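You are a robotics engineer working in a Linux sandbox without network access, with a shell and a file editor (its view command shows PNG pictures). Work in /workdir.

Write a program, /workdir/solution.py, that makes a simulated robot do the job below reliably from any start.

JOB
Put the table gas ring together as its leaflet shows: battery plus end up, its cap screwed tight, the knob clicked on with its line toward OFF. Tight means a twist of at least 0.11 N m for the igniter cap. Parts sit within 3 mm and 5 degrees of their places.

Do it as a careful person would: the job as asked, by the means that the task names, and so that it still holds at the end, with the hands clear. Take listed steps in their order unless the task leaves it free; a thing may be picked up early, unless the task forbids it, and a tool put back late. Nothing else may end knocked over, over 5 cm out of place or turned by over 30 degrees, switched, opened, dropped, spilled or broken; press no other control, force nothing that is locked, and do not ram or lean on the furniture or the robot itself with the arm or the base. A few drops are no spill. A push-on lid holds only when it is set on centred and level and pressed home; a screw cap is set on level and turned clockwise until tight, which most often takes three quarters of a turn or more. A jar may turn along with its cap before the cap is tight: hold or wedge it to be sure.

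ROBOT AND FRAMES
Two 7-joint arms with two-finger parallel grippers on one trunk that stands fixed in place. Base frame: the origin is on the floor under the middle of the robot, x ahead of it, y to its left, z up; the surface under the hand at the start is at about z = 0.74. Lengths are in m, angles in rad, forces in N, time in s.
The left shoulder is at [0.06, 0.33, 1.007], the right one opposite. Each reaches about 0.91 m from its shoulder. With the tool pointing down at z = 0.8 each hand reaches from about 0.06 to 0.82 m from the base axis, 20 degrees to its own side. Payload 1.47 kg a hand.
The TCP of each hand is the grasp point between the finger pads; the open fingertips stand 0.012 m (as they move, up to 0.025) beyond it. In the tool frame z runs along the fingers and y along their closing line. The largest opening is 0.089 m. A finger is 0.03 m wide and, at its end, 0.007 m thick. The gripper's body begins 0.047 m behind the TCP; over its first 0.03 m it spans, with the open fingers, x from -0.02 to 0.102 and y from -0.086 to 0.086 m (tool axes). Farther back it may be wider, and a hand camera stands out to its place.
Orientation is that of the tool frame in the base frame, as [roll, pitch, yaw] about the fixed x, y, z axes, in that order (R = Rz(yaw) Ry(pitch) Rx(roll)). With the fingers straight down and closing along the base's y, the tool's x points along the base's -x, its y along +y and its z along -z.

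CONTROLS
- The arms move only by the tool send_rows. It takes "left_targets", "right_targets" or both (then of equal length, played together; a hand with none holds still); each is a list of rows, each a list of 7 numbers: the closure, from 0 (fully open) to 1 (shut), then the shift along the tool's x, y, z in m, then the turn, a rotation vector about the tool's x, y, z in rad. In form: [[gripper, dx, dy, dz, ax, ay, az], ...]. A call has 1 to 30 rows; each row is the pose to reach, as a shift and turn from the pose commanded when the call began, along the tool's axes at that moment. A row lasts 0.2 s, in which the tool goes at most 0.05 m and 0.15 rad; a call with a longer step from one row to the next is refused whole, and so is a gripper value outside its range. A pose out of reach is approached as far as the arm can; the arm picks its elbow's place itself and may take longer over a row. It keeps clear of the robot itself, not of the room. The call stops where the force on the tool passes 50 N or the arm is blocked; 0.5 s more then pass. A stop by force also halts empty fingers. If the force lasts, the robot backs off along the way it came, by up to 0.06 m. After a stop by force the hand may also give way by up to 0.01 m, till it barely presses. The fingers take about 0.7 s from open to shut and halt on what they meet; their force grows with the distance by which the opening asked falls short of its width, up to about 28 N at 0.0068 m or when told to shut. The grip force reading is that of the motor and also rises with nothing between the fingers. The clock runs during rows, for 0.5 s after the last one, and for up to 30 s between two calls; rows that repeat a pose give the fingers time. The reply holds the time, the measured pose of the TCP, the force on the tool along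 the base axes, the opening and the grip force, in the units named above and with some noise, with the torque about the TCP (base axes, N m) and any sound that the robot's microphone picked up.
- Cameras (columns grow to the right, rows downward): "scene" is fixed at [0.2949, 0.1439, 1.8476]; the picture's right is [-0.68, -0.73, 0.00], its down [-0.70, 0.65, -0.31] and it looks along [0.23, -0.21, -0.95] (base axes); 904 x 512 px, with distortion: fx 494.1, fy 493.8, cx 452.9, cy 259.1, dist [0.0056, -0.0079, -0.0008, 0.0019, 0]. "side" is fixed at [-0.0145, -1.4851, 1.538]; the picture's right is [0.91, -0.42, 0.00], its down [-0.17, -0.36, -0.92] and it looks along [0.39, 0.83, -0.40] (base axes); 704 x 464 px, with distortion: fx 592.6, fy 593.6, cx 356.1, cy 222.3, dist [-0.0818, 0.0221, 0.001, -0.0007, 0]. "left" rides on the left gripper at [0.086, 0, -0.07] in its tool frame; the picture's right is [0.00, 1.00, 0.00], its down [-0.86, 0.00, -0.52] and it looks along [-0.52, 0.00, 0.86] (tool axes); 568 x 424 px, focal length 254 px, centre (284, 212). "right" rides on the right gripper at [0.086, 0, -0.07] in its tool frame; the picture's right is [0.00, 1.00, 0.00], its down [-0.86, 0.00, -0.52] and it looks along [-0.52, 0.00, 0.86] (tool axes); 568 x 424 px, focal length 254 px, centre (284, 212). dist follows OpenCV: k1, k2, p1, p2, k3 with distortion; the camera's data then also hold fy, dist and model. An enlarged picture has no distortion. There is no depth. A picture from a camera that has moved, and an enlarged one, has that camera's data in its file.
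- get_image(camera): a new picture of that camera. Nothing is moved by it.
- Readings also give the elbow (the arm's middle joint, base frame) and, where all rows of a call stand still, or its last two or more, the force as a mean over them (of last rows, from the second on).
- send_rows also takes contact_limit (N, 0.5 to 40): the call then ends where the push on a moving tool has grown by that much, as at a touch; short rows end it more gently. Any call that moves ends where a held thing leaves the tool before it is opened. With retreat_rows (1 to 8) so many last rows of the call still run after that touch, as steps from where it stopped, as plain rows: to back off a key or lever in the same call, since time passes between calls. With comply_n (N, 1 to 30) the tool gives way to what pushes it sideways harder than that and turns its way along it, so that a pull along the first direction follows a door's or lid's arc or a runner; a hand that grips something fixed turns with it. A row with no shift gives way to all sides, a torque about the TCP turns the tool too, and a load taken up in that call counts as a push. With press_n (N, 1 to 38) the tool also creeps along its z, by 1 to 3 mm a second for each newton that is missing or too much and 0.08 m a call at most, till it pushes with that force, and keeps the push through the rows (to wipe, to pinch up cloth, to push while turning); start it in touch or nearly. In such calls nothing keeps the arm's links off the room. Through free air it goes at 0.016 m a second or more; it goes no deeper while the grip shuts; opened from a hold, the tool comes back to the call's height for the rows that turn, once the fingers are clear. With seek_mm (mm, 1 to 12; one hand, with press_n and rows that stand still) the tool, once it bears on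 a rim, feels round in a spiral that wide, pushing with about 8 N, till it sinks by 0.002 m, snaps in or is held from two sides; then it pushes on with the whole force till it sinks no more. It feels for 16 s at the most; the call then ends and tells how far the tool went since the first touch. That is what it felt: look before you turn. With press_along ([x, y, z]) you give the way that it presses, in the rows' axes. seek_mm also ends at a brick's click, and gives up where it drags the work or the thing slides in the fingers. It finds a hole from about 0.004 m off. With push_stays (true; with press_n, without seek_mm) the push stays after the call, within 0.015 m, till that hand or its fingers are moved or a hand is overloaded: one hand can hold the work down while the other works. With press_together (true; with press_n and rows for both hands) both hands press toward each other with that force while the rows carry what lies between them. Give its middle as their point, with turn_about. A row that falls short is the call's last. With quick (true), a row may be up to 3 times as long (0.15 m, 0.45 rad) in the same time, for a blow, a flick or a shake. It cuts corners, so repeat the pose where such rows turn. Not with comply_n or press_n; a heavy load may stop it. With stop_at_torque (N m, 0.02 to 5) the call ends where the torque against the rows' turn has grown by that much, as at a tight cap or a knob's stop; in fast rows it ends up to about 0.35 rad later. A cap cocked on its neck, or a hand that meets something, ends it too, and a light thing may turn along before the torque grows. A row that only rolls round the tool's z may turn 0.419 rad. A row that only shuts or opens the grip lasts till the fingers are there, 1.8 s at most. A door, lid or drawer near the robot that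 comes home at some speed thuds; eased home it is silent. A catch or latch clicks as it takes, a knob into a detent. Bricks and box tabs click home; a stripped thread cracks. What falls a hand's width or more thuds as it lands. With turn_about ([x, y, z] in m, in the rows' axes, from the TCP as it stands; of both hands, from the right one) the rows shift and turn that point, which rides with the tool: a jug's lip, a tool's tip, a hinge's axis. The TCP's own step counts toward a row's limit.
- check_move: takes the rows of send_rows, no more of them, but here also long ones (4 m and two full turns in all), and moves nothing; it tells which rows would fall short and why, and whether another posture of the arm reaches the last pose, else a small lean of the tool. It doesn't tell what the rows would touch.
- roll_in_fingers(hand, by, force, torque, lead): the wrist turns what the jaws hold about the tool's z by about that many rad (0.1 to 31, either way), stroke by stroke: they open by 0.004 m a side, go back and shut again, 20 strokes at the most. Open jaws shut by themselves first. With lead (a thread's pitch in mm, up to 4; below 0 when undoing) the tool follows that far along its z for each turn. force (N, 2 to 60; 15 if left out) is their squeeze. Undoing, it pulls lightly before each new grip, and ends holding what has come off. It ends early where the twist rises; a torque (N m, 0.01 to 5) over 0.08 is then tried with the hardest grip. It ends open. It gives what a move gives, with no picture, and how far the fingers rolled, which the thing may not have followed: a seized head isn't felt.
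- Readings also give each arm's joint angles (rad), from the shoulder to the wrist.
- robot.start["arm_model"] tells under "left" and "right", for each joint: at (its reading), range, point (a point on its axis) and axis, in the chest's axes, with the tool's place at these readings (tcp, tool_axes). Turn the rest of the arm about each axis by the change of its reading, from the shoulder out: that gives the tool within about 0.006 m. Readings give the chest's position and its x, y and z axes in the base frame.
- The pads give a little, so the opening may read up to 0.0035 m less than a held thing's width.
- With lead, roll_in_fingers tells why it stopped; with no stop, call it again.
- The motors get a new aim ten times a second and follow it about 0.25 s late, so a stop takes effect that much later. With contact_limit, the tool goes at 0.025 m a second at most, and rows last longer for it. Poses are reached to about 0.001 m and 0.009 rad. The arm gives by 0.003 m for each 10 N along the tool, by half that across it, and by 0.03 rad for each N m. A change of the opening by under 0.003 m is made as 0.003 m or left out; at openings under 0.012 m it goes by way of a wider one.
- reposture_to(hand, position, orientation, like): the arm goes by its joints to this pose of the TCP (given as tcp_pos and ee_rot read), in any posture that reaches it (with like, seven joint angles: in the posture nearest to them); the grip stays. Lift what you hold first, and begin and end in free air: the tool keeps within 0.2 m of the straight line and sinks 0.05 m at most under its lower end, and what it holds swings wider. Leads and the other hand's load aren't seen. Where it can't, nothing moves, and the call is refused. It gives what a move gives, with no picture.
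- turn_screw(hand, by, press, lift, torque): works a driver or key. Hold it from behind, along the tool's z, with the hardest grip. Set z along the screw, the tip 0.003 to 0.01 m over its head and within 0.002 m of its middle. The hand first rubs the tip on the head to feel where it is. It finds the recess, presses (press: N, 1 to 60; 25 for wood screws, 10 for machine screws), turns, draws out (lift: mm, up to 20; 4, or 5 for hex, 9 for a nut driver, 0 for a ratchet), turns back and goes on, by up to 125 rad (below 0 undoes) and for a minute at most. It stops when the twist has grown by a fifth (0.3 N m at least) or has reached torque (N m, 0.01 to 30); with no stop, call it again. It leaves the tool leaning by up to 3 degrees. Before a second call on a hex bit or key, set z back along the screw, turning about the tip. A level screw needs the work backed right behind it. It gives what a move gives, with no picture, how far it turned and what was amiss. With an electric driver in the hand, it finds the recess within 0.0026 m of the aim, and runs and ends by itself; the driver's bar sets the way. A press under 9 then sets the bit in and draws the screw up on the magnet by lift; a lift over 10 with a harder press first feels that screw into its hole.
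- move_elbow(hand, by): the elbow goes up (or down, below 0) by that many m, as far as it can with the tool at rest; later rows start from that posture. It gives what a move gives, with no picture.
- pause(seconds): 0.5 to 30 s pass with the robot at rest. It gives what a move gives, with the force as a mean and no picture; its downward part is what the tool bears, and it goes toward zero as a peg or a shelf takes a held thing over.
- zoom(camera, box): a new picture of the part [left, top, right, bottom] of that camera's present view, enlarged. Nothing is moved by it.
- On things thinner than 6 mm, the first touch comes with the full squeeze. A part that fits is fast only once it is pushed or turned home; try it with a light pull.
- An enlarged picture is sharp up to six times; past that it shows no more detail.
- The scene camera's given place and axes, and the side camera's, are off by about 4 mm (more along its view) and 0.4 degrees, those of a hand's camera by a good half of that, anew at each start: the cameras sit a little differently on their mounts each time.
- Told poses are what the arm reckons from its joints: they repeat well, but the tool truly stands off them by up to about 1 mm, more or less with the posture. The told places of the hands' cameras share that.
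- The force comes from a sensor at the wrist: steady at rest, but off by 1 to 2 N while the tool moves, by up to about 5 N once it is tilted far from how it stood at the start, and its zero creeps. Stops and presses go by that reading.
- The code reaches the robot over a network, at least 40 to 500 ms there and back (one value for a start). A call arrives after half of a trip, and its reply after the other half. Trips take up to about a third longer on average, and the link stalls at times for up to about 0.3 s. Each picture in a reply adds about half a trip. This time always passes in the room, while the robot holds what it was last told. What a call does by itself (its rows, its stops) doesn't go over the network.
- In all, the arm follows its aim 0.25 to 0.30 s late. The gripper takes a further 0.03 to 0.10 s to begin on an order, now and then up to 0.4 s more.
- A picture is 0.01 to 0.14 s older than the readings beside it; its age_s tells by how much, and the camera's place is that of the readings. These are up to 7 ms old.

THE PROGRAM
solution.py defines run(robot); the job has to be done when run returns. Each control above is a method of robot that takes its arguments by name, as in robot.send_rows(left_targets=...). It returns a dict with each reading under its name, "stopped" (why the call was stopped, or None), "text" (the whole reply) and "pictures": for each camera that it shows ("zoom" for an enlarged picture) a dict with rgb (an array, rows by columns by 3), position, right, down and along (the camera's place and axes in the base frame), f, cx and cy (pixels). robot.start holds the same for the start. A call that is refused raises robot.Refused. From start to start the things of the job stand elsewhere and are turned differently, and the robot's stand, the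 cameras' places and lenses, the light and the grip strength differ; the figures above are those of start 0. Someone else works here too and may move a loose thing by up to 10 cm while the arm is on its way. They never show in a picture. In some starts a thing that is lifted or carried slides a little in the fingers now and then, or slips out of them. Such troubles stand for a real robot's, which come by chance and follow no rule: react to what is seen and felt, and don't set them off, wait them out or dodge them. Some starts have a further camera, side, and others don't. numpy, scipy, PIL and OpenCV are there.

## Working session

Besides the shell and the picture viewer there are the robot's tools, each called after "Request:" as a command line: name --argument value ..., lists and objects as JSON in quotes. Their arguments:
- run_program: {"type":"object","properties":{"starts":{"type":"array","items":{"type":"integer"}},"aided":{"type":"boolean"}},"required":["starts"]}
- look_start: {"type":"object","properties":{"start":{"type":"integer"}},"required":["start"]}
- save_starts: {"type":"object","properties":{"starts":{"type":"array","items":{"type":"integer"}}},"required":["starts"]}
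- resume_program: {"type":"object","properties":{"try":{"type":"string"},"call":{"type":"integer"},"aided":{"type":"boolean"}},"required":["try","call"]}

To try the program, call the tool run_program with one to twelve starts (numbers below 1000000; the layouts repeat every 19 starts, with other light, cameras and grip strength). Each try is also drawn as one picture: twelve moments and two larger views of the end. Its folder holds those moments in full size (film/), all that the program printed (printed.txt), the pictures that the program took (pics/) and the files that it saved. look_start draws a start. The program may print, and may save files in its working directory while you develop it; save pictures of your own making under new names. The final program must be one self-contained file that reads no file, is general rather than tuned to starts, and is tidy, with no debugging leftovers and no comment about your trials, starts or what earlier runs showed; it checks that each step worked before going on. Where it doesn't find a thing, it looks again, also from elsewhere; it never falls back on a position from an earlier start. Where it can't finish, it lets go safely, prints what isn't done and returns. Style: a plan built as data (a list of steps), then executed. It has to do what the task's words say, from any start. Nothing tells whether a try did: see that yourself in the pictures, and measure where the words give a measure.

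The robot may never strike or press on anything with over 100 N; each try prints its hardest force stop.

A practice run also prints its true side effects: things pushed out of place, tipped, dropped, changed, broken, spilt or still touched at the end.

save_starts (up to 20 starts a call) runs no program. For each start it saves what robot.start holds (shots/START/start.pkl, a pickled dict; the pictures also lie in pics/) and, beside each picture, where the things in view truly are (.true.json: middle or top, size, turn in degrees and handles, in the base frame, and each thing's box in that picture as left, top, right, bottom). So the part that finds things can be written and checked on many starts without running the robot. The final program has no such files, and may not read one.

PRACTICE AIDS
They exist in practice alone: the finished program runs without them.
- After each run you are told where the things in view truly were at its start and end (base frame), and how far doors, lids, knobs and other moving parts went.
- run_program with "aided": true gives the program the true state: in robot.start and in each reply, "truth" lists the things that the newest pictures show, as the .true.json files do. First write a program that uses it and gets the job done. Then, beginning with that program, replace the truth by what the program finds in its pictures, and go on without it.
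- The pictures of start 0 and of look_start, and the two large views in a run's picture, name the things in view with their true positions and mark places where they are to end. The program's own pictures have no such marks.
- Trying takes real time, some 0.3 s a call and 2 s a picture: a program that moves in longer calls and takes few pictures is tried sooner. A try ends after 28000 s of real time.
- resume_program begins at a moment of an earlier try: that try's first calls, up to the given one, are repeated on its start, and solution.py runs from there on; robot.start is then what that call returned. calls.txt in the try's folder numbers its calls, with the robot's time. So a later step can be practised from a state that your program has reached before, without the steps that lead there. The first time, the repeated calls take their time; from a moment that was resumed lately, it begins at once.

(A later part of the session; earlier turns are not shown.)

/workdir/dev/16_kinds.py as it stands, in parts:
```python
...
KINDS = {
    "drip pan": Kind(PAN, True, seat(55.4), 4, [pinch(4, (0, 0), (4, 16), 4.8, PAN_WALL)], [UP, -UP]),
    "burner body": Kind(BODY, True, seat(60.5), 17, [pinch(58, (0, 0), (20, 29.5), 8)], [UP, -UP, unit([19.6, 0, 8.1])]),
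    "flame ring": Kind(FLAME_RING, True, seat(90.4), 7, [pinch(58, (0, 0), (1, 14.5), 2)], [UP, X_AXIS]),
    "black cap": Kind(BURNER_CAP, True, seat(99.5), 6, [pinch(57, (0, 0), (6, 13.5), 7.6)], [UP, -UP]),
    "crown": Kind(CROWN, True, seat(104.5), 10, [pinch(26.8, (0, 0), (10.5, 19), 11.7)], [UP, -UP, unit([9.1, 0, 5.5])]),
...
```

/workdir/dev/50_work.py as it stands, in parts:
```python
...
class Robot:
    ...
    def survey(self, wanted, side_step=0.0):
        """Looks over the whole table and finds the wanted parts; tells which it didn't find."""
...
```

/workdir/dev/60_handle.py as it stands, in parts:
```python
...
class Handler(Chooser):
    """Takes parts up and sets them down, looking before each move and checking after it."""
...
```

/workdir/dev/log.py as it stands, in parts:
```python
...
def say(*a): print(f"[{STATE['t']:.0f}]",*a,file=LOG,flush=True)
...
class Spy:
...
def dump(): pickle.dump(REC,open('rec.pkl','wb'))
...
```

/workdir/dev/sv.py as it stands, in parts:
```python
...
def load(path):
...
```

```bash
cd /workdir; cat dev/50_work.py dev/55_choose.py dev/60_handle.py
```

```text
# ---------------------------------------------------------------- moving about and looking

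def pointing_down(yaw, pitch):
    """Tool axes with the fingers down; at yaw 0 the camera is on the robot's side, and pitch leans them away from it."""
    return turn(UP * yaw) @ np.diag([-1.0, 1, -1]) @ turn(-Y_AXIS * pitch)


class Robot:
    """Both arms, and the bench as they know it."""

    def __init__(self, robot):
        readings = dict(robot.start)
        self.robot, self.hands = robot, [Hand(robot, side, readings) for side in ("left", "right")]
        overview = View(robot.start["pictures"]["scene"])
        self.scene_tone = overview.tone
        self.bench = Bench([hand.first_view for hand in self.hands] + [overview])
        self.rests = {hand: self.resting_place(hand) for hand in self.hands}

    def partner(self, hand):
        return self.hands[hand is self.hands[0]]

    def partner_balls(self, hand, resting=False):
        other = self.partner(hand)
        centres, radii, _ = arm_balls(other.chain, (self.rests[other][1] if resting else other.joints)[None])
        return centres[0], radii

    def resting_place(self, hand):
        """A pose and posture out of the other arm's way."""
        places = [(0.3, hand.chain.side * y, 1.13) for y in (0.45, 0.35, 0.28, 0.22, 0.16)]
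        targets = np.array([pose(place, pointing_down(yaw, 0)) for place in places for yaw in (1.2, 2.2, 4.2)])
        joints, cost = stances(hand.chain, targets, np.zeros(len(targets)), self.bench.relief(), self.partner_balls(hand))
        best = np.argmin(cost - 8 * abs(targets[:, 1, 3]))
        return targets[best], joints[best]

    def go(self, hand, target, joints):
        load = gripper_skin(hand.gap)
        if hand.held:
            load = np.vstack([load, carry(hand.held.at, skin(hand.held.shape, 8 * MM))])
        way = route(hand.chain, hand.joints, target, joints, load, self.bench.relief(), self.partner_balls(hand))
        if way is None:
            raise Trouble(f"the {hand.side} hand has no free way")
        for at, posture in way:
            stopped = hand.swing(at, posture)
            if stopped:
                raise Trouble(f"the {hand.side} hand was stopped: {stopped}")

    def park(self, hand):
        if not hand.parked:
            self.go(hand, *self.rests[hand])
            hand.parked = True

    def vantage(self, hand, point, distances, dislike):
        """The best pose and posture from which the hand's camera sees the point; `dislike` rates the lines of sight."""
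        relief, other = self.bench.relief(), self.partner_balls(hand)
        sight = CAMERA[:3, :3] @ unit([0, -0.18, 1])
        targets = np.array([pose(point - axes @ (sight * distance + CAMERA[:3, 3]), axes) for distance in distances
                            for axes in (pointing_down(yaw, pitch) for yaw in np.arange(0, 6.2, 0.35)
                                         for pitch in (-0.25, 0, 0.3, 0.6))])
        rays = targets[:, :3, :3] @ sight
        eyes = carry_all(targets, CAMERA[None, :3, 3])
        in_sight = relief.headroom(point + (eyes - point) * np.linspace(0.2, 1, 40)[:, None], Relief.TIGHT) > 0
        roomy = relief.headroom(carry_all(targets, gripper_skin(hand.gap)), Relief.WIDE) > 0.03
        cost = np.where(in_sight & roomy, dislike(rays), np.inf)
        likely = np.argsort(cost)[:100]
        joints, stance_cost = stances(hand.chain, targets[likely], np.zeros(len(likely)), relief, other)
        cost = cost[likely] + stance_cost + 0.25 * abs(joints - hand.joints).max(axis=1)
        return (targets[likely[cost.argmin()]], joints[cost.argmin()]) if cost.min() < np.inf else None

    def survey(self, wanted, side_step=0.0):
        """Looks over the whole table and finds the wanted parts; tells which it didn't find."""
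        bench, views = self.bench, []
        rounds = [[(0.17, 0.16), (0.42, 0.18), (0.42, 0.45), (0.17, 0.42)], [(0.17, 0.68), (0.45, 0.7), (0.42, 0.92), (0.17, 0.92)]]
        for hand, spots in zip(self.hands, rounds):
            self.park(self.partner(hand))
            for ahead, aside in spots:
                point = np.array([bench.front + ahead + side_step, bench.wall - aside - side_step, TABLE_Z])
                place = self.vantage(hand, point, (0.4,), lambda rays: 3 * (1 + rays[:, 2]))
                if place:
                    self.go(hand, *place)
                    hand.open_to(WIDEST)
                    views.append(hand.look())
        views.append(View(self.robot.get_image(camera="scene")["pictures"]["scene"], self.scene_tone))
        return bench.take_stock(views, wanted)


# ---------------------------------------------------------------- choosing hands, grips and resting places

Goal = namedtuple("Goal", "poses entry lean seated final")  # where a part is to go: all the poses that would do
Access = namedtuple("Access", "cost tool joints rise")
Leg = namedtuple("Leg", "cost hand part grip take goal")
NO_ACCESS, NO_LEG = Access(np.inf, None, None, 0), Leg(np.inf, None, None, None, None, None)
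APPROACH, RELEASE = 0.014, 0.009  # how much wider than a part the fingers stand as they come to it and leave it


def top_of(thing):
    return carry(thing.at, thing.shape.points)[:, 2].max()


class Chooser(Robot):
    """Works out how a part gets from where it is to where it belongs."""

    def access(self, hand, tools, gap, rise, lean, relief, travel=0.0):
        """The best of these tool poses for the hand to come down to."""
        cost = tilt_cost(tools, lean)
        tools, cost = tools[cost < np.inf], cost[cost < np.inf]
        if len(tools):
            cost = cost + fit_cost(tools, gap, relief)
            tools, cost = tools[cost < np.inf], cost[cost < np.inf]
        if not len(tools):
            return NO_ACCESS
        joints, stance_cost = stances(hand.chain, tools, np.full(len(tools), rise), relief, self.partner_balls(hand, True))
        cost = cost + stance_cost + travel * abs(joints - hand.joints).max(axis=1)
        best = cost.argmin()
        return Access(cost[best], tools[best], joints[best], rise)

    def legs(self, part, goals, relief):
        """For each goal, the best way to take the part there in one grip; the goals have the same side up."""
        kind, best = KINDS[part.name], [NO_LEG] * len(goals)
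        sources = variants(kind, part.at)
        rise = max(0.045, TABLE_Z + 0.115 - top_of(part))
        for grip in grips(kind, [sources[0][2, :3], goals[0].poses[0][2, :3]], goals[0].seated):
            for hand in self.hands:
                take = self.access(hand, sources @ grip.tool, grip.width + APPROACH, rise, 1.1, relief, 0.03)
                for k, goal in enumerate(goals):
                    cost = grip.cost + take.cost
                    if cost < best[k].cost:
                        cost += self.access(hand, goal.poses @ grip.tool, grip.width + RELEASE, goal.entry + 0.035, goal.lean,
                                            relief).cost
                    if cost < best[k].cost:
                        best[k] = Leg(cost, hand, part, grip, take, goal)
        return best

    def seats(self, name):
        """The goals at which such a part is still lacking."""
        kind, bench = KINDS[name], self.bench
        places = [bench.stove.at @ seat for seat in kind.seats]
        return [Goal(variants(kind, at), kind.entry * MM, kind.lean, True, True) for at in places
                if not any(part.name == name and np.linalg.norm(part.at[:3, 3] - at[:3, 3]) < 0.02 for part in bench.fitted)]

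    def free_spots(self, radius, relief, count):
        """Bare places on the table, the roomiest and handiest first."""
        grid = Relief.GRID
        bare = (relief.maps[Relief.TIGHT] < TABLE_Z + 2 * MM) & self.bench.on_top(grid, 0.02)
        room = cv2.distanceTransform(bare.astype(np.uint8), cv2.DIST_L2, 5) * grid.cell - radius
        merit = np.where(room > 0.01, 3 * np.minimum(room, 0.06) - np.hypot(grid.x[:, None] - 0.45, 0.5 * grid.y), -np.inf)
        spots = []
        while len(spots) < count and merit.max() > -np.inf:
            i, j = np.unravel_index(merit.argmax(), merit.shape)
            spots.append(np.array([grid.x[i], grid.y[j], TABLE_Z]))
            merit[np.hypot(grid.x[:, None] - grid.x[i], grid.y - grid.y[j]) < 0.1] = -np.inf
        return spots

    def way_stations(self, part, relief):
        """Places where the part can be set down to be gripped anew, in groups that have the same side up."""
        kind = KINDS[part.name]
        if part.name == "pot support":
            yield [seat._replace(final=False) for seat in self.seats(part.name)
                   if np.linalg.norm(seat.poses[0][:3, 3] - part.at[:3, 3]) > 0.02]
            return
        spots = self.free_spots(kind.shape.radius, relief, 4)
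        for up in [UP] + [up for up in kind.ups if abs(up[2]) < 0.9]:
            rests = rests_of(kind.shape, [up], [1 if kind.round and up[2] == 1 else 8])
            yield [Goal(level_spin(shifted(rest, spot))[None] if up[2] < 1 else variants(kind, shifted(rest, spot)), 0.0, 1.1, False, False)
                   for spot in spots[:max(2, 4 // len(rests))] for rest in rests]

    def detour(self, part, seat, relief, stops):
        """The first leg, at the cost of all, of a way to the seat with so many stops."""
        if stops == 0:
            return self.legs(part, [seat], relief)[0]
        best = NO_LEG
        for stations in self.way_stations(part, relief):
            for leg in sorted(self.legs(part, stations, relief) if stations else [], key=lambda leg: leg.cost):
                if leg.cost + 3 * (stops - 1) < best.cost:
                    cost = leg.cost + self.detour(part.moved(leg.goal.poses[0]), seat, relief, stops - 1).cost
                    best = min(best, leg._replace(cost=cost), key=lambda leg: leg.cost)
            if best.cost < np.inf or stops == 1:
                break
        return best

    def choose(self, name):
        """The next leg for a part of this name: to the seat that is hardest to reach, by way of stations if need be."""
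        parts, seats = [thing for thing in self.bench.loose if thing.name == name], self.seats(name)
        reliefs = [self.bench.relief(part) for part in parts]
        options = zip(*(self.legs(part, seats, relief) for part, relief in zip(parts, reliefs)))
        seat, leg = max(zip(seats, (min(legs, key=lambda leg: leg.cost) for legs in options)), key=lambda pair: pair[1].cost)
        for stops in (1, 2):
            if leg.cost == np.inf:
                leg = min((self.detour(part, seat, relief, stops) for part, relief in zip(parts, reliefs)), key=lambda leg: leg.cost)
        if leg.cost == np.inf:
            raise Trouble(f"no hand can take the {name} to its place")
        return leg


# ---------------------------------------------------------------- taking parts up and setting them down

TOUCH = 5.0  # N
# How far a held part may sit from where it was last seen: as it was gripped, and after it has slid.
AS_GRIPPED = np.array([0.5 * MM, 0.4 * MM, 0.5 * MM, 0.008, 0.008, 0.006])
SLID = np.array([4 * MM, 0.5 * MM, 5 * MM, 0.02, 0.12, 0.015])


def misfit(part, at):
    """How far a part is from a pose, and by what angle."""
    angle = np.linalg.norm(twist_between(part.at, at)[3:])
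    if KINDS[part.name].round:
        angle = np.arccos(np.clip(part.at[:3, 2] @ at[:3, 2], -1, 1))
    return np.linalg.norm(part.middle - carry(at, part.shape.middle)), angle


def surroundings(thing, margin):
    """Points that frame the thing with a margin."""
    return np.vstack([carry(thing.at, thing.shape.points), thing.middle + np.vstack([np.eye(3), -np.eye(3)]) * margin])


def near_or_far(thing, view, others, near, far, frame=None):
    """The match close to where the thing is expected, unless one farther off is clearly better."""
    close, wide = (match(thing, [view], others, spread, frame) for spread in (near, far))
    return wide if wide.score > 1.15 * close.score + 0.02 else close


class Handler(Chooser):
    """Takes parts up and sets them down, looking before each move and checking after it."""

    def see_held(self, hand, view):
        """Measures how the part sits between the fingers; tells where it is."""
        found = near_or_far(hand.held.moved(view.tool @ hand.held.at), view, self.bench.things, AS_GRIPPED, SLID, view.tool)
        if found.score < 0.6 * GOOD:
            raise Trouble(f"the {hand.held.name} sits askew in the fingers")
        hand.held = found.thing.moved(inverse(view.tool) @ found.thing.at)
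        return found.thing

    def pick(self, hand, part, grip, take):
        self.park(self.partner(hand))
        self.go(hand, shifted(take.tool, UP * take.rise), take.joints)
        hand.open_to(grip.width + APPROACH)
        seen = self.bench.review(hand.look(), part)
        tool = seen.at @ inverse(part.at) @ take.tool
        hand.glide(shifted(tool, UP * take.rise))
        if hand.glide(tool, contact_limit=TOUCH) and hand.aim[2, 3] > tool[2, 3] + 1.5 * MM:
            raise Trouble(f"the fingers met something on their way to the {part.name}")
        hand.open_to(0)
        if not max(grip.width - 5 * MM, 0.5 * MM) < hand.gap < grip.width + 3 * MM:
            raise Trouble(f"the fingers missed the {part.name}")
        self.bench.loose.remove(seen)
        hand.held, hand.held_gap, hand.held_width = seen.moved(inverse(hand.aim) @ seen.at), hand.gap, grip.width

    def lift(self, hand, height):
        """Draws the part up, along its own axis if it stands in something."""
        axis = (hand.aim @ hand.held.at)[:3, 2]
        if hand.glide(shifted(hand.aim, (axis if axis[2] > 0.99 else UP) * 0.025), pace=0.008) or hand.rise(height - 0.025):
            raise Trouble(f"the {hand.held.name} is caught")
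        self.see_held(hand, hand.look(surroundings(hand.held.moved(hand.aim @ hand.held.at), 0)))

    def bring(self, hand, goal):
        """Carries the held part to above its goal; tells the pose that it is to have there."""
        over = self.access(hand, goal.poses @ inverse(hand.held.at), hand.held_width + RELEASE, goal.entry + 0.035,
                           goal.lean + 0.15, self.bench.relief(), 0.15)
        if over.cost == np.inf:
            raise Trouble(f"the {hand.held.name} can't be set down as it is held")
        self.go(hand, shifted(over.tool, UP * over.rise), over.joints)
        return over.tool @ hand.held.at

    def line_up(self, hand, target, height):
        """Steers the held part to this height over its seat, by pictures that show both; tells where the seat is."""
        for _ in range(4):
            on_stove = inverse(self.bench.stove.at) @ target
            view = hand.look(surroundings(hand.held.moved(hand.aim @ hand.held.at), 0.1))
            self.bench.track_stove(view, [self.see_held(hand, view)])
            target = self.bench.stove.at @ on_stove
            wanted = shifted(target, UP * height) @ inverse(hand.held.at)
            change = np.linalg.norm(carry(wanted, hand.held.at[:3, 3]) - carry(hand.aim, hand.held.at[:3, 3]))
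            if change < 1.5 * MM:
                break
            if hand.glide(wanted, pace=0.008, contact_limit=TOUCH):
                raise Trouble(f"the {hand.held.name} met something over its seat")
        return target

    def lacking(self, hand, target):
        """How far the held part still is above the target."""
        return (hand.measured() @ hand.held.at)[2, 3] - target[2, 3]

    def lower(self, hand, target):
        """Lets the held part down until it bears on something."""
        hand.glide(shifted(target, UP * -2.5 * MM) @ inverse(hand.held.at), pace=0.003, contact_limit=TOUCH)

    def feel_in(self, hand, force):
        """Searches for the opening by touch, and pushes the part in."""
        hand.glide(hand.aim, rest=2, press_n=force, seek_mm=3, press_along=(-hand.aim[2, :3]).tolist())
        hand.aim = hand.measured()

    def set_in(self, hand, goal):
        """Puts the held part into its seat, without letting go; tells where the seat is."""
        target = self.bring(hand, goal)
        for _ in range(3):
            target = self.line_up(hand, target, goal.entry + 6 * MM)
            self.lower(hand, target)
            if self.lacking(hand, target) > 2 * MM:
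                self.feel_in(hand, 8)
            if self.lacking(hand, target) < max(2 * MM, goal.entry - 6 * MM):
                return target
            hand.rise(goal.entry + 8 * MM - self.lacking(hand, target), pace=0.005)
        raise Trouble(f"the {hand.held.name} doesn't go into its seat")

    def let_go(self, hand):
        """Opens the fingers and takes them up and away; the part is loose again."""
        part, hand.held = hand.held.moved(hand.measured() @ hand.held.at), None
        self.bench.loose.append(part)
        hand.open_to(hand.held_width + RELEASE)
        hand.rise(0.05, pace=0.01)
        return part

    def confirm(self, hand, part, target, seated):
        """Checks in a picture that the part lies as it should."""
        bench = self.bench
        view = hand.look(surroundings(part, 0.11))
        bench.loose.remove(part)
        if seated:
            on_stove = inverse(bench.stove.at) @ target
            bench.track_stove(view, [part])
            target = bench.stove.at @ on_stove
        spread = np.array([3 * MM, 3 * MM, 3 * MM, 0.06, 0.06, 0.06 * (not KINDS[part.name].round)])
        found = near_or_far(part.moved(target), view, bench.things, spread / 5, spread)
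        distance, angle = misfit(found.thing, target)
        if found.score < 0.75 * GOOD or seated and (distance > 2.8 * MM or angle > 0.085):
            bench.loose.append(found.thing)
            raise Trouble(f"the {part.name} doesn't lie as it should")
        if seated:
            bench.fitted.append(part.moved(target))
        else:
            bench.loose.append(found.thing)

    def fetch(self, name):
        """Gets a part of this name into a hand, in a grip in which it can go to its seat; tells the hand and the seat."""
        for _ in range(4):
            _, hand, part, grip, take, goal = self.choose(name)
            self.pick(hand, part, grip, take)
            self.lift(hand, take.rise)
            if goal.final:
                return hand, goal
            if goal.seated:
                target = self.set_in(hand, goal)
            else:
                target = self.bring(hand, goal)
                self.lower(hand, target)
            self.confirm(hand, self.let_go(hand), target, False)
        raise Trouble(f"no grip on the {name} will do")

    def fit(self, name):
        hand, goal = self.fetch(name)
        target = self.set_in(hand, goal)
        self.confirm(hand, self.let_go(hand), target, True)

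    def screw_on(self, name):
        hand, goal = self.fetch(name)
        target = self.line_up(hand, self.bring(hand, goal), 0.035)
        self.lower(hand, target)
        self.lacking(hand, target)
        hand.glide(hand.aim, rest=4, press_n=8)
        hand.aim = hand.measured()
        self.lacking(hand, target)
        part, hand.held = hand.held.moved(hand.measured() @ hand.held.at), None
        for _ in range(2):
            hand.call("roll_in_fingers", hand=hand.side, by=12, force=20, torque=0.2, lead=2)
            hand.look(surroundings(part, 0.03))
        hand.closure = 1 - hand.gap / WIDEST
        hand.rise(0.05, pace=0.01)
        self.confirm(hand, self.bench.loose.append(part) or part, target, True)

    def press_on(self, name):
        hand, goal = self.fetch(name)
        target = self.line_up(hand, self.bring(hand, goal), goal.entry + 6 * MM)
        self.lower(hand, target)
        self.lacking(hand, target)
        for force in (12, 25, 37):
            hand.glide(hand.aim, rest=6, press_n=force)
            hand.aim = hand.measured()
            self.lacking(hand, target)
        hand.rise(0.004, pace=0.001, contact_limit=4)
        self.confirm(hand, self.let_go(hand), target, True)
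```

```bash
cd /workdir; cat dev/log.py dev/t2.py dev/dv.py dev/sv.py dev/rv.py dev/build.py dev/fake.py tmp/b.py dev/tr.py dev/cam.py dev/mont.py
```

```text
# ======== dev logging
import pickle,time,traceback
np.set_printoptions(precision=3,suppress=True,linewidth=200)
LOG=open('log.txt','a'); STATE={'n':0,'t':0}
def say(*a): print(f"[{STATE['t']:.0f}]",*a,file=LOG,flush=True)
def tw(a,b): t=twist_between(a,b); return np.r_[t[:3]*1000,np.degrees(t[3:])].round(1)
class Spy:
    def __init__(s,r): s.r=r; s.start=r.start; s.Refused=r.Refused; s.pics=[]
    def __getattr__(s,name):
        def f(**k):
            try: r=getattr(s.r,name)(**k)
            except s.r.Refused as e: say('REFUSED',name,e); raise
            STATE['n']+=1; STATE['t']=r.get('time',STATE['t'])
            h=k.get('hand') or ('left' if 'left_targets' in k else 'right' if 'right_targets' in k else None)
            if h:
                o={a:b for a,b in k.items() if a not in('hand','position','orientation','like','press_along') and 'targets' not in a}
                snd=[l for l in r['text'].split('\n') if 'sound' in l.lower() or 'heard' in l.lower() or 'note' in l.lower()]
                say(f"  #{STATE['n']} {name[:4]} {h[0]}",np.round(np.array(r[h+'_tcp_pos'])*1000,1),'F',np.round(r[h+'_wrist_force'],1),'g',round(r[h+'_finger_gap']*1000,1),o or '',(r['stopped'] or '').replace('the force on the tool changed by as much as was asked','TOUCH').replace('; the commanded pose is now the measured one','')[:200],*snd)
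                if name in('roll_in_fingers',) or 'seek_mm' in k: say('     TEXT',[l for l in r['text'].split('\n') if not l.startswith(('left_','right_','chest'))])
            else: s.pics.append((STATE['n'],list(r['pictures'].values())[0])); STATE['pic']=len(s.pics)-1; STATE['truth']=r.get('truth')
            return r
        return f
REC=[]
NAME={'brass flame ring':'flame ring','black burner cap':'black cap','small brass crown':'crown','wind shield ring':'wind shield','gas knob':'knob','table gas ring':'gas ring'}
def true_error(th):
    T=[t for t in STATE.get('truth') or [] if NAME.get(t['name'],t['name'])==th.name]
    if not T: return ''
    t=min(T,key=lambda t:np.linalg.norm(t['centre']-th.middle)); return f"ERR {((th.middle-t['centre'])*1000).round(1)} tilt {t.get('tilt')}/{np.degrees(np.arccos(th.at[2,2].clip(-1,1))):.1f}"
def dump(): pickle.dump(REC,open('rec.pkl','wb'))
_match=match; QUIET=[True]
def match(thing,views,others,spread,frame=None,riders=()):
    f=_match(thing,views,others,spread,frame,riders)
    if len(views)==1 and thing.name and not QUIET[0]:
        v=views[0]; P=lambda l:[(t.name,t.at) for t in l]
        REC.append(dict(pic=STATE['pic'],tone=v.tone,mount=v.mount,gap=v.gap,name=thing.name,at=thing.at,others=P(others),riders=P(riders),spread=spread,frame=frame,found=f.thing.at,score=f.score,truth=STATE.get('truth')))
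        if f.seen>20: say(f'     see{len(REC)-1}',thing.name,round(f.score,2),int(f.seen),'moved',tw(thing.at,f.thing.at),'at',(f.thing.middle*1000).round(1),true_error(f.thing))
    return f
_stock=Bench.take_stock
def take_stock(s,views,wanted):
    QUIET[0]=True; t=time.time(); m=_stock(s,views,wanted); QUIET[0]=False
    say('STOCK missing',m,round(time.time()-t),[(t.name,(t.middle*1000).round().astype(int).tolist(),round(t.at[2,2],2)) for t in s.loose])
    STATE['stock']=STATE.get('stock',0)+1
    pickle.dump((s.stove.at,[(t.name,t.at) for t in s.loose],s.clutter,[(t.name,t.at) for t in s.fitted]),open(f"bench{STATE['stock']}.pkl",'wb'))
    return m
Bench.take_stock=take_stock
_choose=Chooser.choose
def choose(s,name):
    t=time.time(); l=_choose(s,name); say('LEG',name,l.hand.side,round(l.cost,1),'tilt',int(np.degrees(np.arccos(-l.take.tool[2,2].clip(-1,1)))),'final' if l.goal.final else 'station',(l.goal.poses[0][:3,3]*1000).round(),round(time.time()-t),'s'); return l
Chooser.choose=choose
_lack=Handler.lacking
def lacking(s,h,t):
    v=_lack(s,h,t); say('     lacking',round(v*1000,1)); return v
Handler.lacking=lacking
_call=Hand.call
def call(s,control,target=None,**k):
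    r=_call(s,control,target,**k)
    if target is not None and not r and control=='send_rows' and 'press_n' not in k: say('        off',tw(target,s.measured()))
    return r
Hand.call=call
def run(robot):
    spy=Spy(robot); R=Handler(spy); t=time.time()
    order=["drip pan","burner body","flame ring","black cap","crown","wind shield"]+["pot support"]*4+["battery","igniter cap","knob"]
    miss=R.survey(list(KINDS)+['pot support']*3)
    pickle.dump(dict(pics=spy.pics,start=robot.start),open('survey.pkl','wb'))
    try:
        for n in order:
            try: {'igniter cap':R.screw_on,'knob':R.press_on}.get(n,R.fit)(n)
            except Trouble as e:
                print('TROUBLE',e); say('TROUBLE',e)
                if 'lie as' not in str(e): break
                R.bench.fitted.append(R.bench.loose.pop())
    finally: dump()
    print('missing',miss,n,'t',STATE['t'],round(time.time()-t))
# dev-only: load the final-style modules plus helpers
import sys,glob,pickle,time,os; sys.path.insert(0,'/workdir/dev')
for _f in sorted(glob.glob('/workdir/dev/[0-9][0-9]_*.py')): exec(compile(open(_f).read(),_f,'exec'))
exec(open('/workdir/dev/tr.py').read())
from mont import mont
np.set_printoptions(precision=3,suppress=True,linewidth=170)
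def rgb_of(v,gain=1.4): return (255*(np.clip(np.exp(v.light)-10,0,255)/255)**(1/gain)).astype(np.uint8)
def draw(v,thing,others=[],im=None):
    im=rgb_of(v) if im is None else im; t=v.trace(thing,others,2*MM)
    if t is None: return im
    ok=(t.strength*np.exp(-.5*(t.places/1.2)**2)).max(1)
    for u,w,o in zip(v.project(t.points)[0],t.weight,ok): cv2.circle(im,tuple(int(round(x*8)) for x in u),8 if w>.5 else 4,(0,255,0) if o>.35 else (255,0,255),-1,cv2.LINE_AA,3)
    return im
def paintpic(v):
    col={BLACK:(0,0,0),STEEL:(150,150,150),BRASS:(255,220,0),BLUE:(0,0,255),RED:(255,0,0),WOOD:(140,80,30),TABLE:(120,220,160)}
    w=np.stack([v.paints[k] for k in col],-1); return ((w@np.array(list(col.values()))+.05*np.array([255,0,255]))/(w.sum(-1,keepdims=True)+.05)).astype(np.uint8)
def tw(a,b): t=twist_between(a,b); return np.r_[t[:3]*1000,np.degrees(t[3:])].round(2)
# dev-only: load a saved survey
exec(open('/workdir/dev/dv.py').read())
from cam import truth,stove
NAME={'drip pan':'drip pan','burner body':'burner body','brass flame ring':'flame ring','black burner cap':'black cap','small brass crown':'crown','wind shield ring':'wind shield','pot support':'pot support','battery':'battery','igniter cap':'igniter cap','gas knob':'knob','wooden cell stand':'cell stand','wooden drying block':'block','table gas ring':'gas ring'}
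def truths(s):
    out=[]
    for n,l in truth(s%19).items():
        if n in NAME:
            for t in l:
                sh,at=truth_pose(t); out.append(Thing(sh,at,NAME[n]))
    return out
def load(path):
    d=pickle.load(open(path,'rb'))
    class S: start=d['start']
    R=Robot(S)
    views=[]
    for i,(n,p) in enumerate(d['pics'][:-1]):
        h=R.hands[i>=4]; views.append(View(p,h.tone,h.mount,.0888))
    views.append(View(d['pics'][-1][1],R.scene_tone))
    return R,views
# dev-only: replay recorded matches of a run
exec(open('/workdir/dev/dv.py').read())
import json
SH={n:k.shape for n,k in KINDS.items()}; SH.update({'block':BLOCK,'cell stand':CELL_STAND,'gas ring':STOVE})
def recs(run): return pickle.load(open(f'/workdir/runs/{run}/rec.pkl','rb'))
def picture(run,i):
    f=[x for x in sorted(glob.glob(f'/workdir/runs/{run}/pics/*.png'),key=lambda x:int(os.path.basename(x).split('_')[0])) if not os.path.basename(x).startswith('000')][i]
    p=json.load(open(f[:-3]+'json')); p['rgb']=cv2.imread(f)[...,::-1].copy(); return p
def replay(run,r):
    T=lambda l:[Thing(SH[n],a,n) for n,a in l]
    return View(picture(run,r['pic']),r['tone'],r['mount'],r['gap']),Thing(SH[r['name']],r['at'],r['name']),T(r['others']),T(r['riders'])
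def show(run,ids,cols=3):
    R=recs(run); ims=[]
    for i in ids:
        v,t,o,rd=replay(run,R[i]); ims.append(draw(v,t.moved(R[i]['found']),o+rd))
    mont(ims,cols,w=568)
if __name__=='__main__' and len(sys.argv)>2 and sys.argv[0].endswith('rv.py'): show(sys.argv[1],[int(a) for a in sys.argv[2:]])
import sys,glob
fs=sorted(glob.glob('/workdir/dev/[0-9][0-9]_*.py'))+['/workdir/dev/'+a+'.py' for a in sys.argv[1:]]
open('/workdir/solution.py','w').write(''.join(open(f).read() for f in fs))
# dev-only stand-in for the robot: kinematics only, start pictures
class Fake:
    class Refused(Exception): pass
    def __init__(s,n):
        s.start=pickle.load(open(f'/workdir/shots/{n}/start.pkl','rb')); s.n=0; s.t=0; s.q={h:np.array(s.start[h+'_joint angles']) for h in('left','right')}
    def reposture_to(s,hand,position,orientation,like):
        s.n+=1; s.t+=abs(s.q[hand]-like).max()/.55+1; s.q[hand]=np.array(like); return {'stopped':None,hand+'_tcp_pos':position,hand+'_ee_rot':orientation,hand+'_joint angles':like}
    def send_rows(s,**k):
        h='left' if 'left_targets' in k else 'right'; return {'stopped':None,h+'_finger_gap':.089*(1-k[h+'_targets'][-1][0])}
    def get_image(s,camera): return {'pictures':{camera:s.start['pictures'][camera]}}
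exec(open('dev/sv.py').read())
ORDER=["drip pan","burner body","flame ring","black cap","crown","wind shield"]+["pot support"]*4+["battery","igniter cap","knob"]
SH={n:k.shape for n,k in KINDS.items()}; SH.update({'block':BLOCK,'cell stand':CELL_STAND})
for s in map(int,sys.argv[1:]):
    class S: start=pickle.load(open(f'shots/{s}/start.pkl','rb'))
    R=Chooser(S); B=R.bench; at,loose,B.clutter=pickle.load(open(f'tmp/bench{s}.pkl','rb'))
    B.stove=B.stove.moved(at); B.loose=[Thing(SH[n],a,n) for n,a in loose]; out=[]; t0=time.time()
    for n in ORDER:
        for k in range(3):
            try: leg=R.choose(n)
            except Trouble as e: out.append(f'!!{n}'); break
            g=R.access(leg.hand,leg.goal.poses@leg.grip.tool,leg.grip.width+RELEASE,leg.goal.entry+.035,leg.goal.lean,B.relief(leg.part))
            tl=lambda t:int(round(np.degrees(np.arccos(-t[2,2].clip(-1,1)))))
            out.append(f"{n[:7]}{'' if leg.goal.final else '*'} {leg.hand.side[0]} {leg.cost:.1f}({leg.grip.cost:.1f},{leg.take.cost:.1f}) {tl(leg.take.tool)}/{tl(g.tool)}")
            B.loose.remove(leg.part); (B.fitted if leg.goal.final else B.loose).append(leg.part.moved(leg.goal.poses[0]))
            if leg.goal.final: break
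    print(s,round(time.time()-t0),'; '.join(out))
# dev-only: truth entries -> poses of my shapes
def truth_pose(t):
    n=t['name']; c=np.array(t['centre']); yaw=np.radians(t.get('yaw',0)); Rz=lambda a:turn(UP*a)
    up={'drip pan':PAN,'burner body':BODY,'brass flame ring':FLAME_RING,'black burner cap':BURNER_CAP,'small brass crown':CROWN,'wind shield ring':SHIELD,'battery':BATTERY}
    z=t['foot_top_z'][0] if 'foot_top_z' in t else .74
    if n in up: return up[n],pose([c[0],c[1],z])
    if n=='gas knob': return KNOB,pose([c[0],c[1],z],Rz(yaw+np.pi/2))
    if n=='table gas ring': return STOVE,pose([c[0]-.011,c[1]+.03,.74])
    if n=='wooden cell stand': return CELL_STAND,pose([c[0],c[1],.74],Rz(yaw+np.pi/2))
    if n=='wooden drying block': return BLOCK,pose([c[0],c[1],.74],Rz(yaw+np.pi/2))
    if n=='igniter cap':
        R=Rz(yaw-np.pi/2)@turn(Y_AXIS*np.pi/2); return IGNITER_CAP,pose(c-R@[0,0,.0203],R)
    if n=='pot support':
        R=Rz(yaw)@turn(-Y_AXIS*np.radians(t['tilt'])); return SUPPORT,pose(c-R@SUPPORT.middle,R)
    return None,None
import numpy as np,cv2,pickle,json,glob
def project(c,X):
    X=np.asarray(X,float); d=X-np.array(c['position'])
    z=d@np.array(c['along']); x=d@np.array(c['right'])/z; y=d@np.array(c['down'])/z
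    if c.get('dist') is not None:
        k1,k2,p1,p2,k3=c['dist']; r2=x*x+y*y; k=1+k1*r2+k2*r2**2+k3*r2**3
        x,y=x*k+2*p1*x*y+p2*(r2+2*x*x),y*k+p1*(r2+2*y*y)+2*p2*x*y
    return np.stack([c['f']*x+c['cx'],c.get('fy',c['f'])*y+c['cy']],-1)
def rect(c,x0,x1,y0,y1,res,z=.74):
    xs=np.arange(x1,x0,-res); ys=np.arange(y1,y0,-res)
    X=np.stack([*np.meshgrid(xs,ys,indexing='ij'),np.full((len(xs),len(ys)),z)],-1)
    uv=project(c,X).astype(np.float32)-.5
    return cv2.remap(np.ascontiguousarray(c['rgb']),uv[...,0],uv[...,1],cv2.INTER_LINEAR)
def truth(s):
    T={}
    for f in sorted(glob.glob(f'/workdir/shots/{s}/pics/*.true.json')):
        for t in json.load(open(f))['things']: T.setdefault(t['name'],{})[tuple(t['centre'])]=t
    return {k:list(v.values()) for k,v in T.items()}
def stove(s):
    T=truth(s)
    if 'table gas ring' in T: return np.array(T['table gas ring'][0]['centre'])
    return {2:np.array([.591,.01,.784]),7:np.array([.591,.01,.784]),11:np.array([.641,.11,.784])}[s]
import sys,glob
from PIL import Image,ImageDraw
def mont(files,cols,out='tmp/m.png',w=568,rot=False,h=None):
    ims=[Image.open(f).convert('RGB') if isinstance(f,str) else Image.fromarray(f) for f in files]
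    h=h or int(w*ims[0].height/ims[0].width)
    M=Image.new('RGB',(w*cols,h*((len(ims)+cols-1)//cols)))
    for i,(im,f) in enumerate(zip(ims,files)):
        s=min(w/im.width,h/im.height); im=im.resize((int(im.width*s),int(im.height*s)),Image.LANCZOS)
        if rot: im=im.rotate(180)
        if isinstance(f,str): ImageDraw.Draw(im).text((2,2),f.split('/')[-1],fill=(255,255,0))
        M.paste(im,((i%cols)*w,(i//cols)*h))
    M.save(out)
if __name__=='__main__':
    a=sys.argv[1:]; rot='-r' in a; a=[x for x in a if x!='-r']
    mont(a[2:],int(a[0]),w=int(a[1]),rot=rot)
```

```bash
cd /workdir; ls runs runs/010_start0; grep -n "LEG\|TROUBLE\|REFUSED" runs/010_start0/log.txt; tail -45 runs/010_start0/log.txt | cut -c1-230
```

```text
runs:
002_start0
003_start0
004_start0
005_start5
006_start5
007_start8
008_start0
008_start11
008_start13
008_start16
008_start2
008_start4
009_start2
009_start4
010_start0
010_start2

runs/010_start0:
bench1.pkl
calls.txt
film
film.png
log.txt
pics
printed.txt
rec.pkl
solution.py
survey.pkl
24:[44] LEG drip pan left 1.4 tilt 10 final [630.  39. 795.] 1 s
67:[93] LEG burner body right 0.1 tilt 0 final [630.  40. 800.] 1 s
115:[126] LEG flame ring right 1.0 tilt 0 final [629.  40. 830.] 1 s
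158:[154] LEG black cap right 1.3 tilt 0 final [629.  40. 839.] 0 s
198:[182] LEG crown right 3.6 tilt 30 final [629.  40. 845.] 1 s
242:[228] LEG wind shield left 1.8 tilt 0 final [631.  40. 798.] 1 s
288:[271] LEG pot support right 1.9 tilt 17 final [702. 112. 792.] 1 s
345:[328] LEG pot support right 1.2 tilt 17 final [702. -30. 793.] 1 s
384:[351] LEG pot support right 0.6 tilt 2 final [559. -32. 795.] 1 s
423:[376] LEG pot support right 0.4 tilt 2 final [557. 111. 795.] 0 s
468:[406] LEG battery right 0.6 tilt 0 final [684. -94. 791.] 1 s
511:[434] LEG igniter cap left 5.2 tilt 59 station [466.  52. 740.] 4 s
533:[461] REFUSED reposture_to it found no way there; nothing moved
534:[461] TROUBLE the left arm refused: it found no way there; nothing moved
[425]   #250 send r [680.9 -93.8 894.3] F [ 0.   0.1 -0.6] g 13.9 {'contact_limit': 5.0} 
[425]         off [ 0.   0.1 -0.4 -0.  -0.2  0.1]
[425]      see166 battery 0.71 80 moved [ 0.4  0.1 -0.1  0.1 -0.3 -0. ] at [680.9 -93.7 857.8] ERR [-0.1 -0.7 -1.2] tilt 1/0.0
[425]      see167 battery 0.71 80 moved [ 0.7  0.4  0.1  0.3 -0.5 -0. ] at [681.1 -93.5 858. ] ERR [ 0.1 -0.5 -1. ] tilt 1/0.0
[425]      see168 gas ring 0.41 1058 moved [ 0.9 -0.5 -0.1 -0.5 -0.4 -0.1] at [629.3  10.1 782.2] ERR [-11.7   0.1  -1.8] tilt 0/0.7
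[427]   #252 send r [680.3 -93.4 896.6] F [-0.3 -0.1 -0.6] g 13.9 {'contact_limit': 5.0} 
[427]         off [-0.4 -0.  -0.2 -0.  -0.1  0.2]
[427]      see169 battery 0.71 81 moved [ 0.   0.1 -0.1  0.1 -0.1 -0. ] at [680.4 -93.7 860.1] ERR [-0.6  0.3 -1.9] tilt 1/0.0
[427]      see170 battery 0.71 81 moved [ 0.1  0.2 -0.   0.2 -0.2 -0. ] at [680.4 -93.7 860.1] ERR [-0.6  0.3 -1.9] tilt 1/0.0
[427]      see171 gas ring 0.43 1048 moved [ 0.1 -0.4 -0.3 -0.2 -0.1  0.1] at [629.3   9.9 782. ] ERR [-11.7  -0.1  -2. ] tilt 0/0.9
[431]   #254 send r [681.1 -93.4 855.8] F [-0.4 -0.3  1.7] g 13.9 {'contact_limit': 5.0} 
[431]         off [ 0.4 -0.2 -0.3  0.2 -0.1  0.2]
[431]      lacking -1.0
[431]      lacking -1.0
[432]   #255 send r [681.  -93.5 854.5] F [-0.3  0.2 -0.2] g 22.8  
[432]         off [ 0.3 -0.3 -1.6  0.2 -0.1  0.2]
[434]   #256 send r [680.7 -93.4 907.1] F [-0.2  0.2 -0.6] g 22.8  
[434]         off [-0.  -0.2  1.   0.3 -0.2  0.2]
[434]      see172 gas ring 0.43 1105 moved [ 0.5 -0.7 -0.9 -0.4 -0.4  0. ] at [629.5   9.5 781.4] ERR [-11.5  -0.5  -2.6] tilt 0/1.5
[434]      see173 battery 0.66 52 moved [ 0.6 -0.3 -0.1  0.4  0.3  0. ] at [682.2 -93.9 820.5] ERR [ 0.2  0.1 -0.5] tilt 0/0.0
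[434]      see174 battery 0.69 52 moved [1.  0.9 1.3 1.7 0.9 0. ] at [682.9 -93.2 821.9] ERR [0.9 0.8 0.9] tilt 0/0.0
[434] LEG igniter cap left 5.2 tilt 59 station [466.  52. 740.] 4 s
[440]   #258 repo r [ 585.8 -182.4  962.1] F [-0.2  0.3 -0.5] g 22.8  
[442]   #259 repo r [ 489.8 -272.4 1018.1] F [-0.8  0.2 -0.1] g 22.8  
[443]   #260 repo r [ 395.  -361.8 1074. ] F [ 0.   0.3 -0.1] g 22.8  
[444]   #261 repo r [ 299.9 -450.5 1129.7] F [ 0.   0.3 -0.2] g 22.8  
[447]   #262 repo l [406.6 237.2 990.7] F [ 0.6  0.5 -0.3] g 12.7  
[450]   #263 repo l [513.7 193.8 852.8] F [ 0.5 -0.4  0.4] g 12.7  
[451]   #264 send l [513.6 193.9 852.7] F [ 0.4 -0.3  0.3] g 43.9  
[451]         off [ 0.5 -0.   0.3  0.2  0.1 -0. ]
[451]      see175 igniter cap 0.81 112 moved [ 0.8  0.3 -0.1  0.   0.  -0.1] at [525.3 190.4 754.7] ERR [ 1.3 -0.6 -0.3] tilt 89/90.0
[452]   #266 send l [513.6 193.9 852.7] F [ 0.5 -0.4  0.3] g 43.9  
[452]         off [-0.3 -0.4  0.3  0.2  0.1  0.1]
[456]   #267 send l [514.  194.2 766.8] F [ 1.  -0.4  0.3] g 43.9 {'contact_limit': 5.0} 
[456]         off [ 0.1 -0.1 -0.5  0.2  0.1  0.1]
[458]   #268 send l [514.  194.4 766.7] F [ 0.8 -0.3  0.4] g 30.7  
[458]         off [ 0.1  0.1 -0.6  0.2  0.1  0.1]
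[459]   #269 send l [513.6 194.6 792.5] F [ 0.8 -0.1 -0.1] g 30.7  
[459]         off [-0.3  0.3  0.2  0.2  0.1  0.2]
[461]   #270 send l [513.7 194.5 852.4] F [0.8 0.  0. ] g 30.7  
[461]         off [-0.2  0.2  0.   0.1  0.   0.1]
[461]      see176 igniter cap 0.48 175 moved [ 0.  -0.   0.4  0.   0.2 -0.2] at [524.5 190.1 839.5] ERR [ 1.5 -0.9 -0.5] tilt 89/89.7
[461]      see177 igniter cap 0.48 173 moved [-0.1 -0.   0.8  0.1  0.4 -0.2] at [524.4 190.2 840.1] ERR [ 1.4 -0.8  0.1] tilt 89/89.4
[461] REFUSED reposture_to it found no way there; nothing moved
[461] TROUBLE the left arm refused: it found no way there; nothing moved
```

View /workdir/start0/pics/000_scene.png

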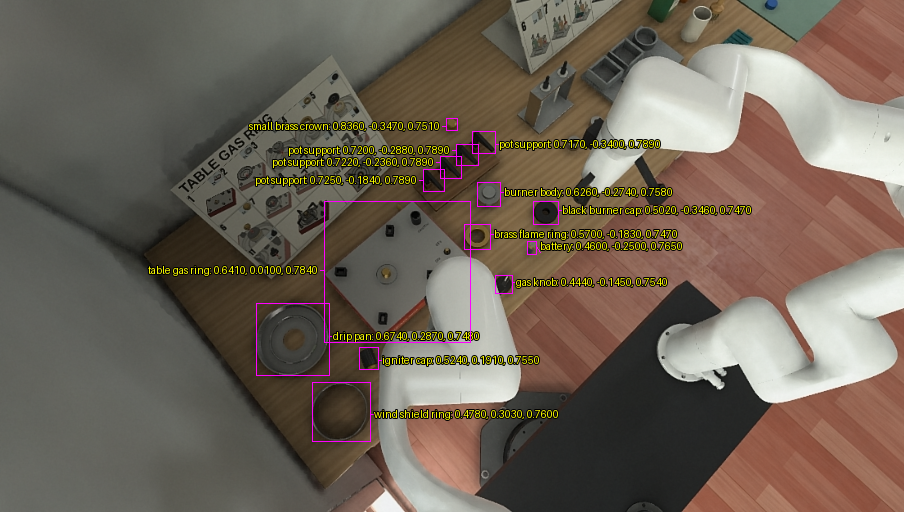

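```bash
cd /workdir; tail -4 runs/010_start0/calls.txt | cut -c1-600; sed -n 1,3p runs/010_start0/calls.txt | cut -c1-300; python3 - <<'E'
import pickle,numpy as np
s=pickle.load(open('shots/0/start.pkl','rb')); print(s['text'][:1500]); print(np.round(s['arm_model']['left']['range'],2).tolist())
E
```

```text
268 457.7 s send_rows
269 459.2 s send_rows
270 460.9 s send_rows
271 461.0 s zoom
1 4.9 s reposture_to
2 7.9 s reposture_to
3 12.0 s reposture_to
time: 0.0
left_tcp_pos: [0.3888, 0.0472, 1.0794]
left_ee_rot: [3.142, 0.0, -3.14]
left_wrist_force: [0.0, 0.0, 0.0]
left_wrist_torque: [0.0, 0.0, 0.0]
left_finger_gap: 0.0888
left_gripper_force: 0.0
left_joint angles: [0.789, -0.154, -0.072, 1.885, -0.01, 1.41, -2.421]
left_elbow: [0.0668, 0.3279, 1.3051]
right_tcp_pos: [0.423, -0.3258, 1.0514]
right_ee_rot: [3.141, 0.002, -3.142]
right_wrist_force: [0.0, 0.0, 0.0]
right_wrist_torque: [0.0, 0.0, 0.0]
right_finger_gap: 0.0888
right_gripper_force: 0.0
right_joint angles: [1.201, -0.717, -0.859, 2.154, -0.524, 1.513, -2.627]
right_elbow: [0.0369, -0.4999, 1.2501]
chest position: [-0.0, -0.0, 1.007]
chest axes: [[1.0, 0.0004, 0.0], [-0.0004, 1.0, 0.0], [0.0, 0.0, 1.0]]
[[-3.05, 3.05], [-2.02, 2.06], [-3.05, 3.05], [-0.05, 3.16], [-3.05, 3.05], [-1.66, 3.11], [-3.05, 3.05]]
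```

```bash
cd /workdir; python3 - <<'E'
import re
s=open('dev/log.py').read()
s=s.replace("""except s.r.Refused as e: say('REFUSED',name,e); raise""","""except s.r.Refused as e: say('REFUSED',name,e,{a:np.round(b,3).tolist() for a,b in k.items() if a in('position','orientation','like')},'from',STATE.get(k.get('hand'))); raise""")
s=s.replace("""            if h:
""","""            if h:
                STATE[h]=(r[h+'_tcp_pos'],r[h+'_ee_rot'],r[h+'_joint angles'])
""")
open('dev/log.py','w').write(s)
E
cat > dev/t3.py <<'E'
def run(robot):
    spy=Spy(robot); R=Handler(spy); t=time.time()
    order=["knob","battery","igniter cap"]
    miss=R.survey(list(KINDS)+['pot support']*3)
    pickle.dump(dict(pics=spy.pics,start=robot.start),open('survey.pkl','wb'))
    try:
        for n in order:
            try: {'igniter cap':R.screw_on,'knob':R.press_on}.get(n,R.fit)(n)
            except Trouble as e:
                print('TROUBLE',e); say('TROUBLE',e)
                if 'lie as' not in str(e): break
                R.bench.fitted.append(R.bench.loose.pop())
    finally: dump()
    print('missing',miss,n,'t',STATE['t'],round(time.time()-t))
E
python3 dev/build.py log t3
```

```text
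(no output)
```

Request:
run_program --starts '[0,4]' --aided true

```text
start 0: the program ran to its end; ended at 222 s after 109 calls; force stops 0; side effects: igniter cap is still touched; picture: runs/011_start0/film.png
truly, at the start (base frame, m): drip pan middle [0.674, 0.287, 0.748], turned -119.0 degrees; burner body middle [0.626, -0.274, 0.758], turned 4.0 degrees; brass flame ring middle [0.57, -0.183, 0.747], turned 82.0 degrees; black burner cap middle [0.502, -0.346, 0.747], turned -84.0 degrees; small brass crown middle [0.836, -0.347, 0.751], turned 23.0 degrees; wind shield ring middle [0.478, 0.303, 0.76], turned -15.0 degrees; pot support middle [0.725, -0.184, 0.789], turned -3.0 degrees; pot support middle [0.722, -0.236, 0.789], turned -3.0 degrees; pot support middle [0.72, -0.288, 0.789], turned -3.0 degrees; pot support middle [0.717, -0.34, 0.789], turned -3.0 degrees; battery middle [0.46, -0.25, 0.765], turned 121.0 degrees; igniter cap middle [0.524, 0.191, 0.755], turned -109.0 degrees; gas knob middle [0.444, -0.145, 0.754], turned -164.0 degrees; wooden cell stand middle [0.465, -0.04, 0.75], turned -90.0 degrees; pump head middle [0.486, -0.535, 0.751], turned -90.0 degrees; table gas ring middle [0.641, 0.01, 0.784], turned -90.0 degrees
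truly, at the end (base frame, m): drip pan middle [0.674, 0.287, 0.748], turned -119.0 degrees; burner body middle [0.626, -0.274, 0.758], turned 4.0 degrees; brass flame ring middle [0.57, -0.183, 0.747], turned 82.0 degrees; black burner cap middle [0.502, -0.346, 0.747], turned -84.0 degrees; small brass crown middle [0.836, -0.347, 0.751], turned 23.0 degrees; wind shield ring middle [0.478, 0.303, 0.76], turned -15.0 degrees; pot support middle [0.725, -0.184, 0.789], turned -3.0 degrees; pot support middle [0.722, -0.236, 0.789], turned -3.0 degrees; pot support middle [0.72, -0.288, 0.789], turned -3.0 degrees; pot support middle [0.717, -0.34, 0.789], turned -3.0 degrees; battery middle [0.682, -0.094, 0.821], turned -165.0 degrees; igniter cap middle [0.468, -0.141, 0.84], turned -45.0 degrees; gas knob middle [0.578, -0.094, 0.812], turned -90.0 degrees; wooden cell stand middle [0.465, -0.04, 0.75], turned -90.0 degrees; table gas ring middle [0.641, 0.01, 0.784], turned -90.0 degrees; wooden drying block middle [0.726, -0.263, 0.754], turned -93.0 degrees
TROUBLE the left arm refused: it found no way there; nothing moved
missing ['pot support', 'pot support', 'pot support', 'pot support'] igniter cap t 221.1 215

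start 4: the program ran to its end; ended at 131 s after 76 calls; force stops 0; side effects: igniter cap is still touched; picture: runs/011_start4/film.png
truly, at the start (base frame, m): drip pan middle [0.578, 0.302, 0.748], turned -98.0 degrees; burner body middle [0.411, -0.192, 0.758], turned 144.0 degrees; brass flame ring middle [0.525, -0.436, 0.747], turned -5.0 degrees; black burner cap middle [0.495, -0.279, 0.747], turned -92.0 degrees; small brass crown middle [0.784, -0.301, 0.751], turned 92.0 degrees; wind shield ring middle [0.371, 0.254, 0.76], turned 79.0 degrees; pot support middle [0.592, -0.175, 0.789], turned 6.0 degrees; pot support middle [0.598, -0.227, 0.789], turned 6.0 degrees; pot support middle [0.603, -0.279, 0.789], turned 6.0 degrees; pot support middle [0.608, -0.331, 0.789], turned 6.0 degrees; battery middle [0.391, 0.054, 0.765], turned 49.0 degrees; igniter cap middle [0.34, 0.054, 0.755], turned -133.0 degrees; gas knob middle [0.473, -0.35, 0.754], turned 74.0 degrees; table gas ring middle [0.541, 0.01, 0.784], turned -90.0 degrees; soap pump middle [0.605, -0.53, 0.824], turned -90.0 degrees; wooden drying block middle [0.605, -0.252, 0.754], turned -84.0 degrees
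truly, at the end (base frame, m): drip pan middle [0.578, 0.302, 0.748], turned -98.0 degrees; burner body middle [0.411, -0.192, 0.758], turned 144.0 degrees; brass flame ring middle [0.525, -0.436, 0.747], turned -5.0 degrees; black burner cap middle [0.495, -0.279, 0.747], turned -92.0 degrees; small brass crown middle [0.784, -0.301, 0.751], turned 92.0 degrees; wind shield ring middle [0.371, 0.254, 0.76], turned 79.0 degrees; pot support middle [0.592, -0.175, 0.789], turned 6.0 degrees; pot support middle [0.598, -0.227, 0.789], turned 6.0 degrees; pot support middle [0.603, -0.279, 0.789], turned 6.0 degrees; pot support middle [0.608, -0.331, 0.789], turned 6.0 degrees; battery middle [0.582, -0.093, 0.821], turned 5.0 degrees; igniter cap middle [0.348, 0.051, 0.813], turned -164.0 degrees; gas knob middle [0.478, -0.094, 0.812], turned -90.0 degrees; wooden cell stand middle [0.365, -0.04, 0.75], turned -90.0 degrees; table gas ring middle [0.541, 0.01, 0.784], turned -90.0 degrees; wooden drying block middle [0.605, -0.252, 0.754], turned -84.0 degrees
TROUBLE the right arm refused: it found no way there; nothing moved
missing [] igniter cap t 131.0 120
```

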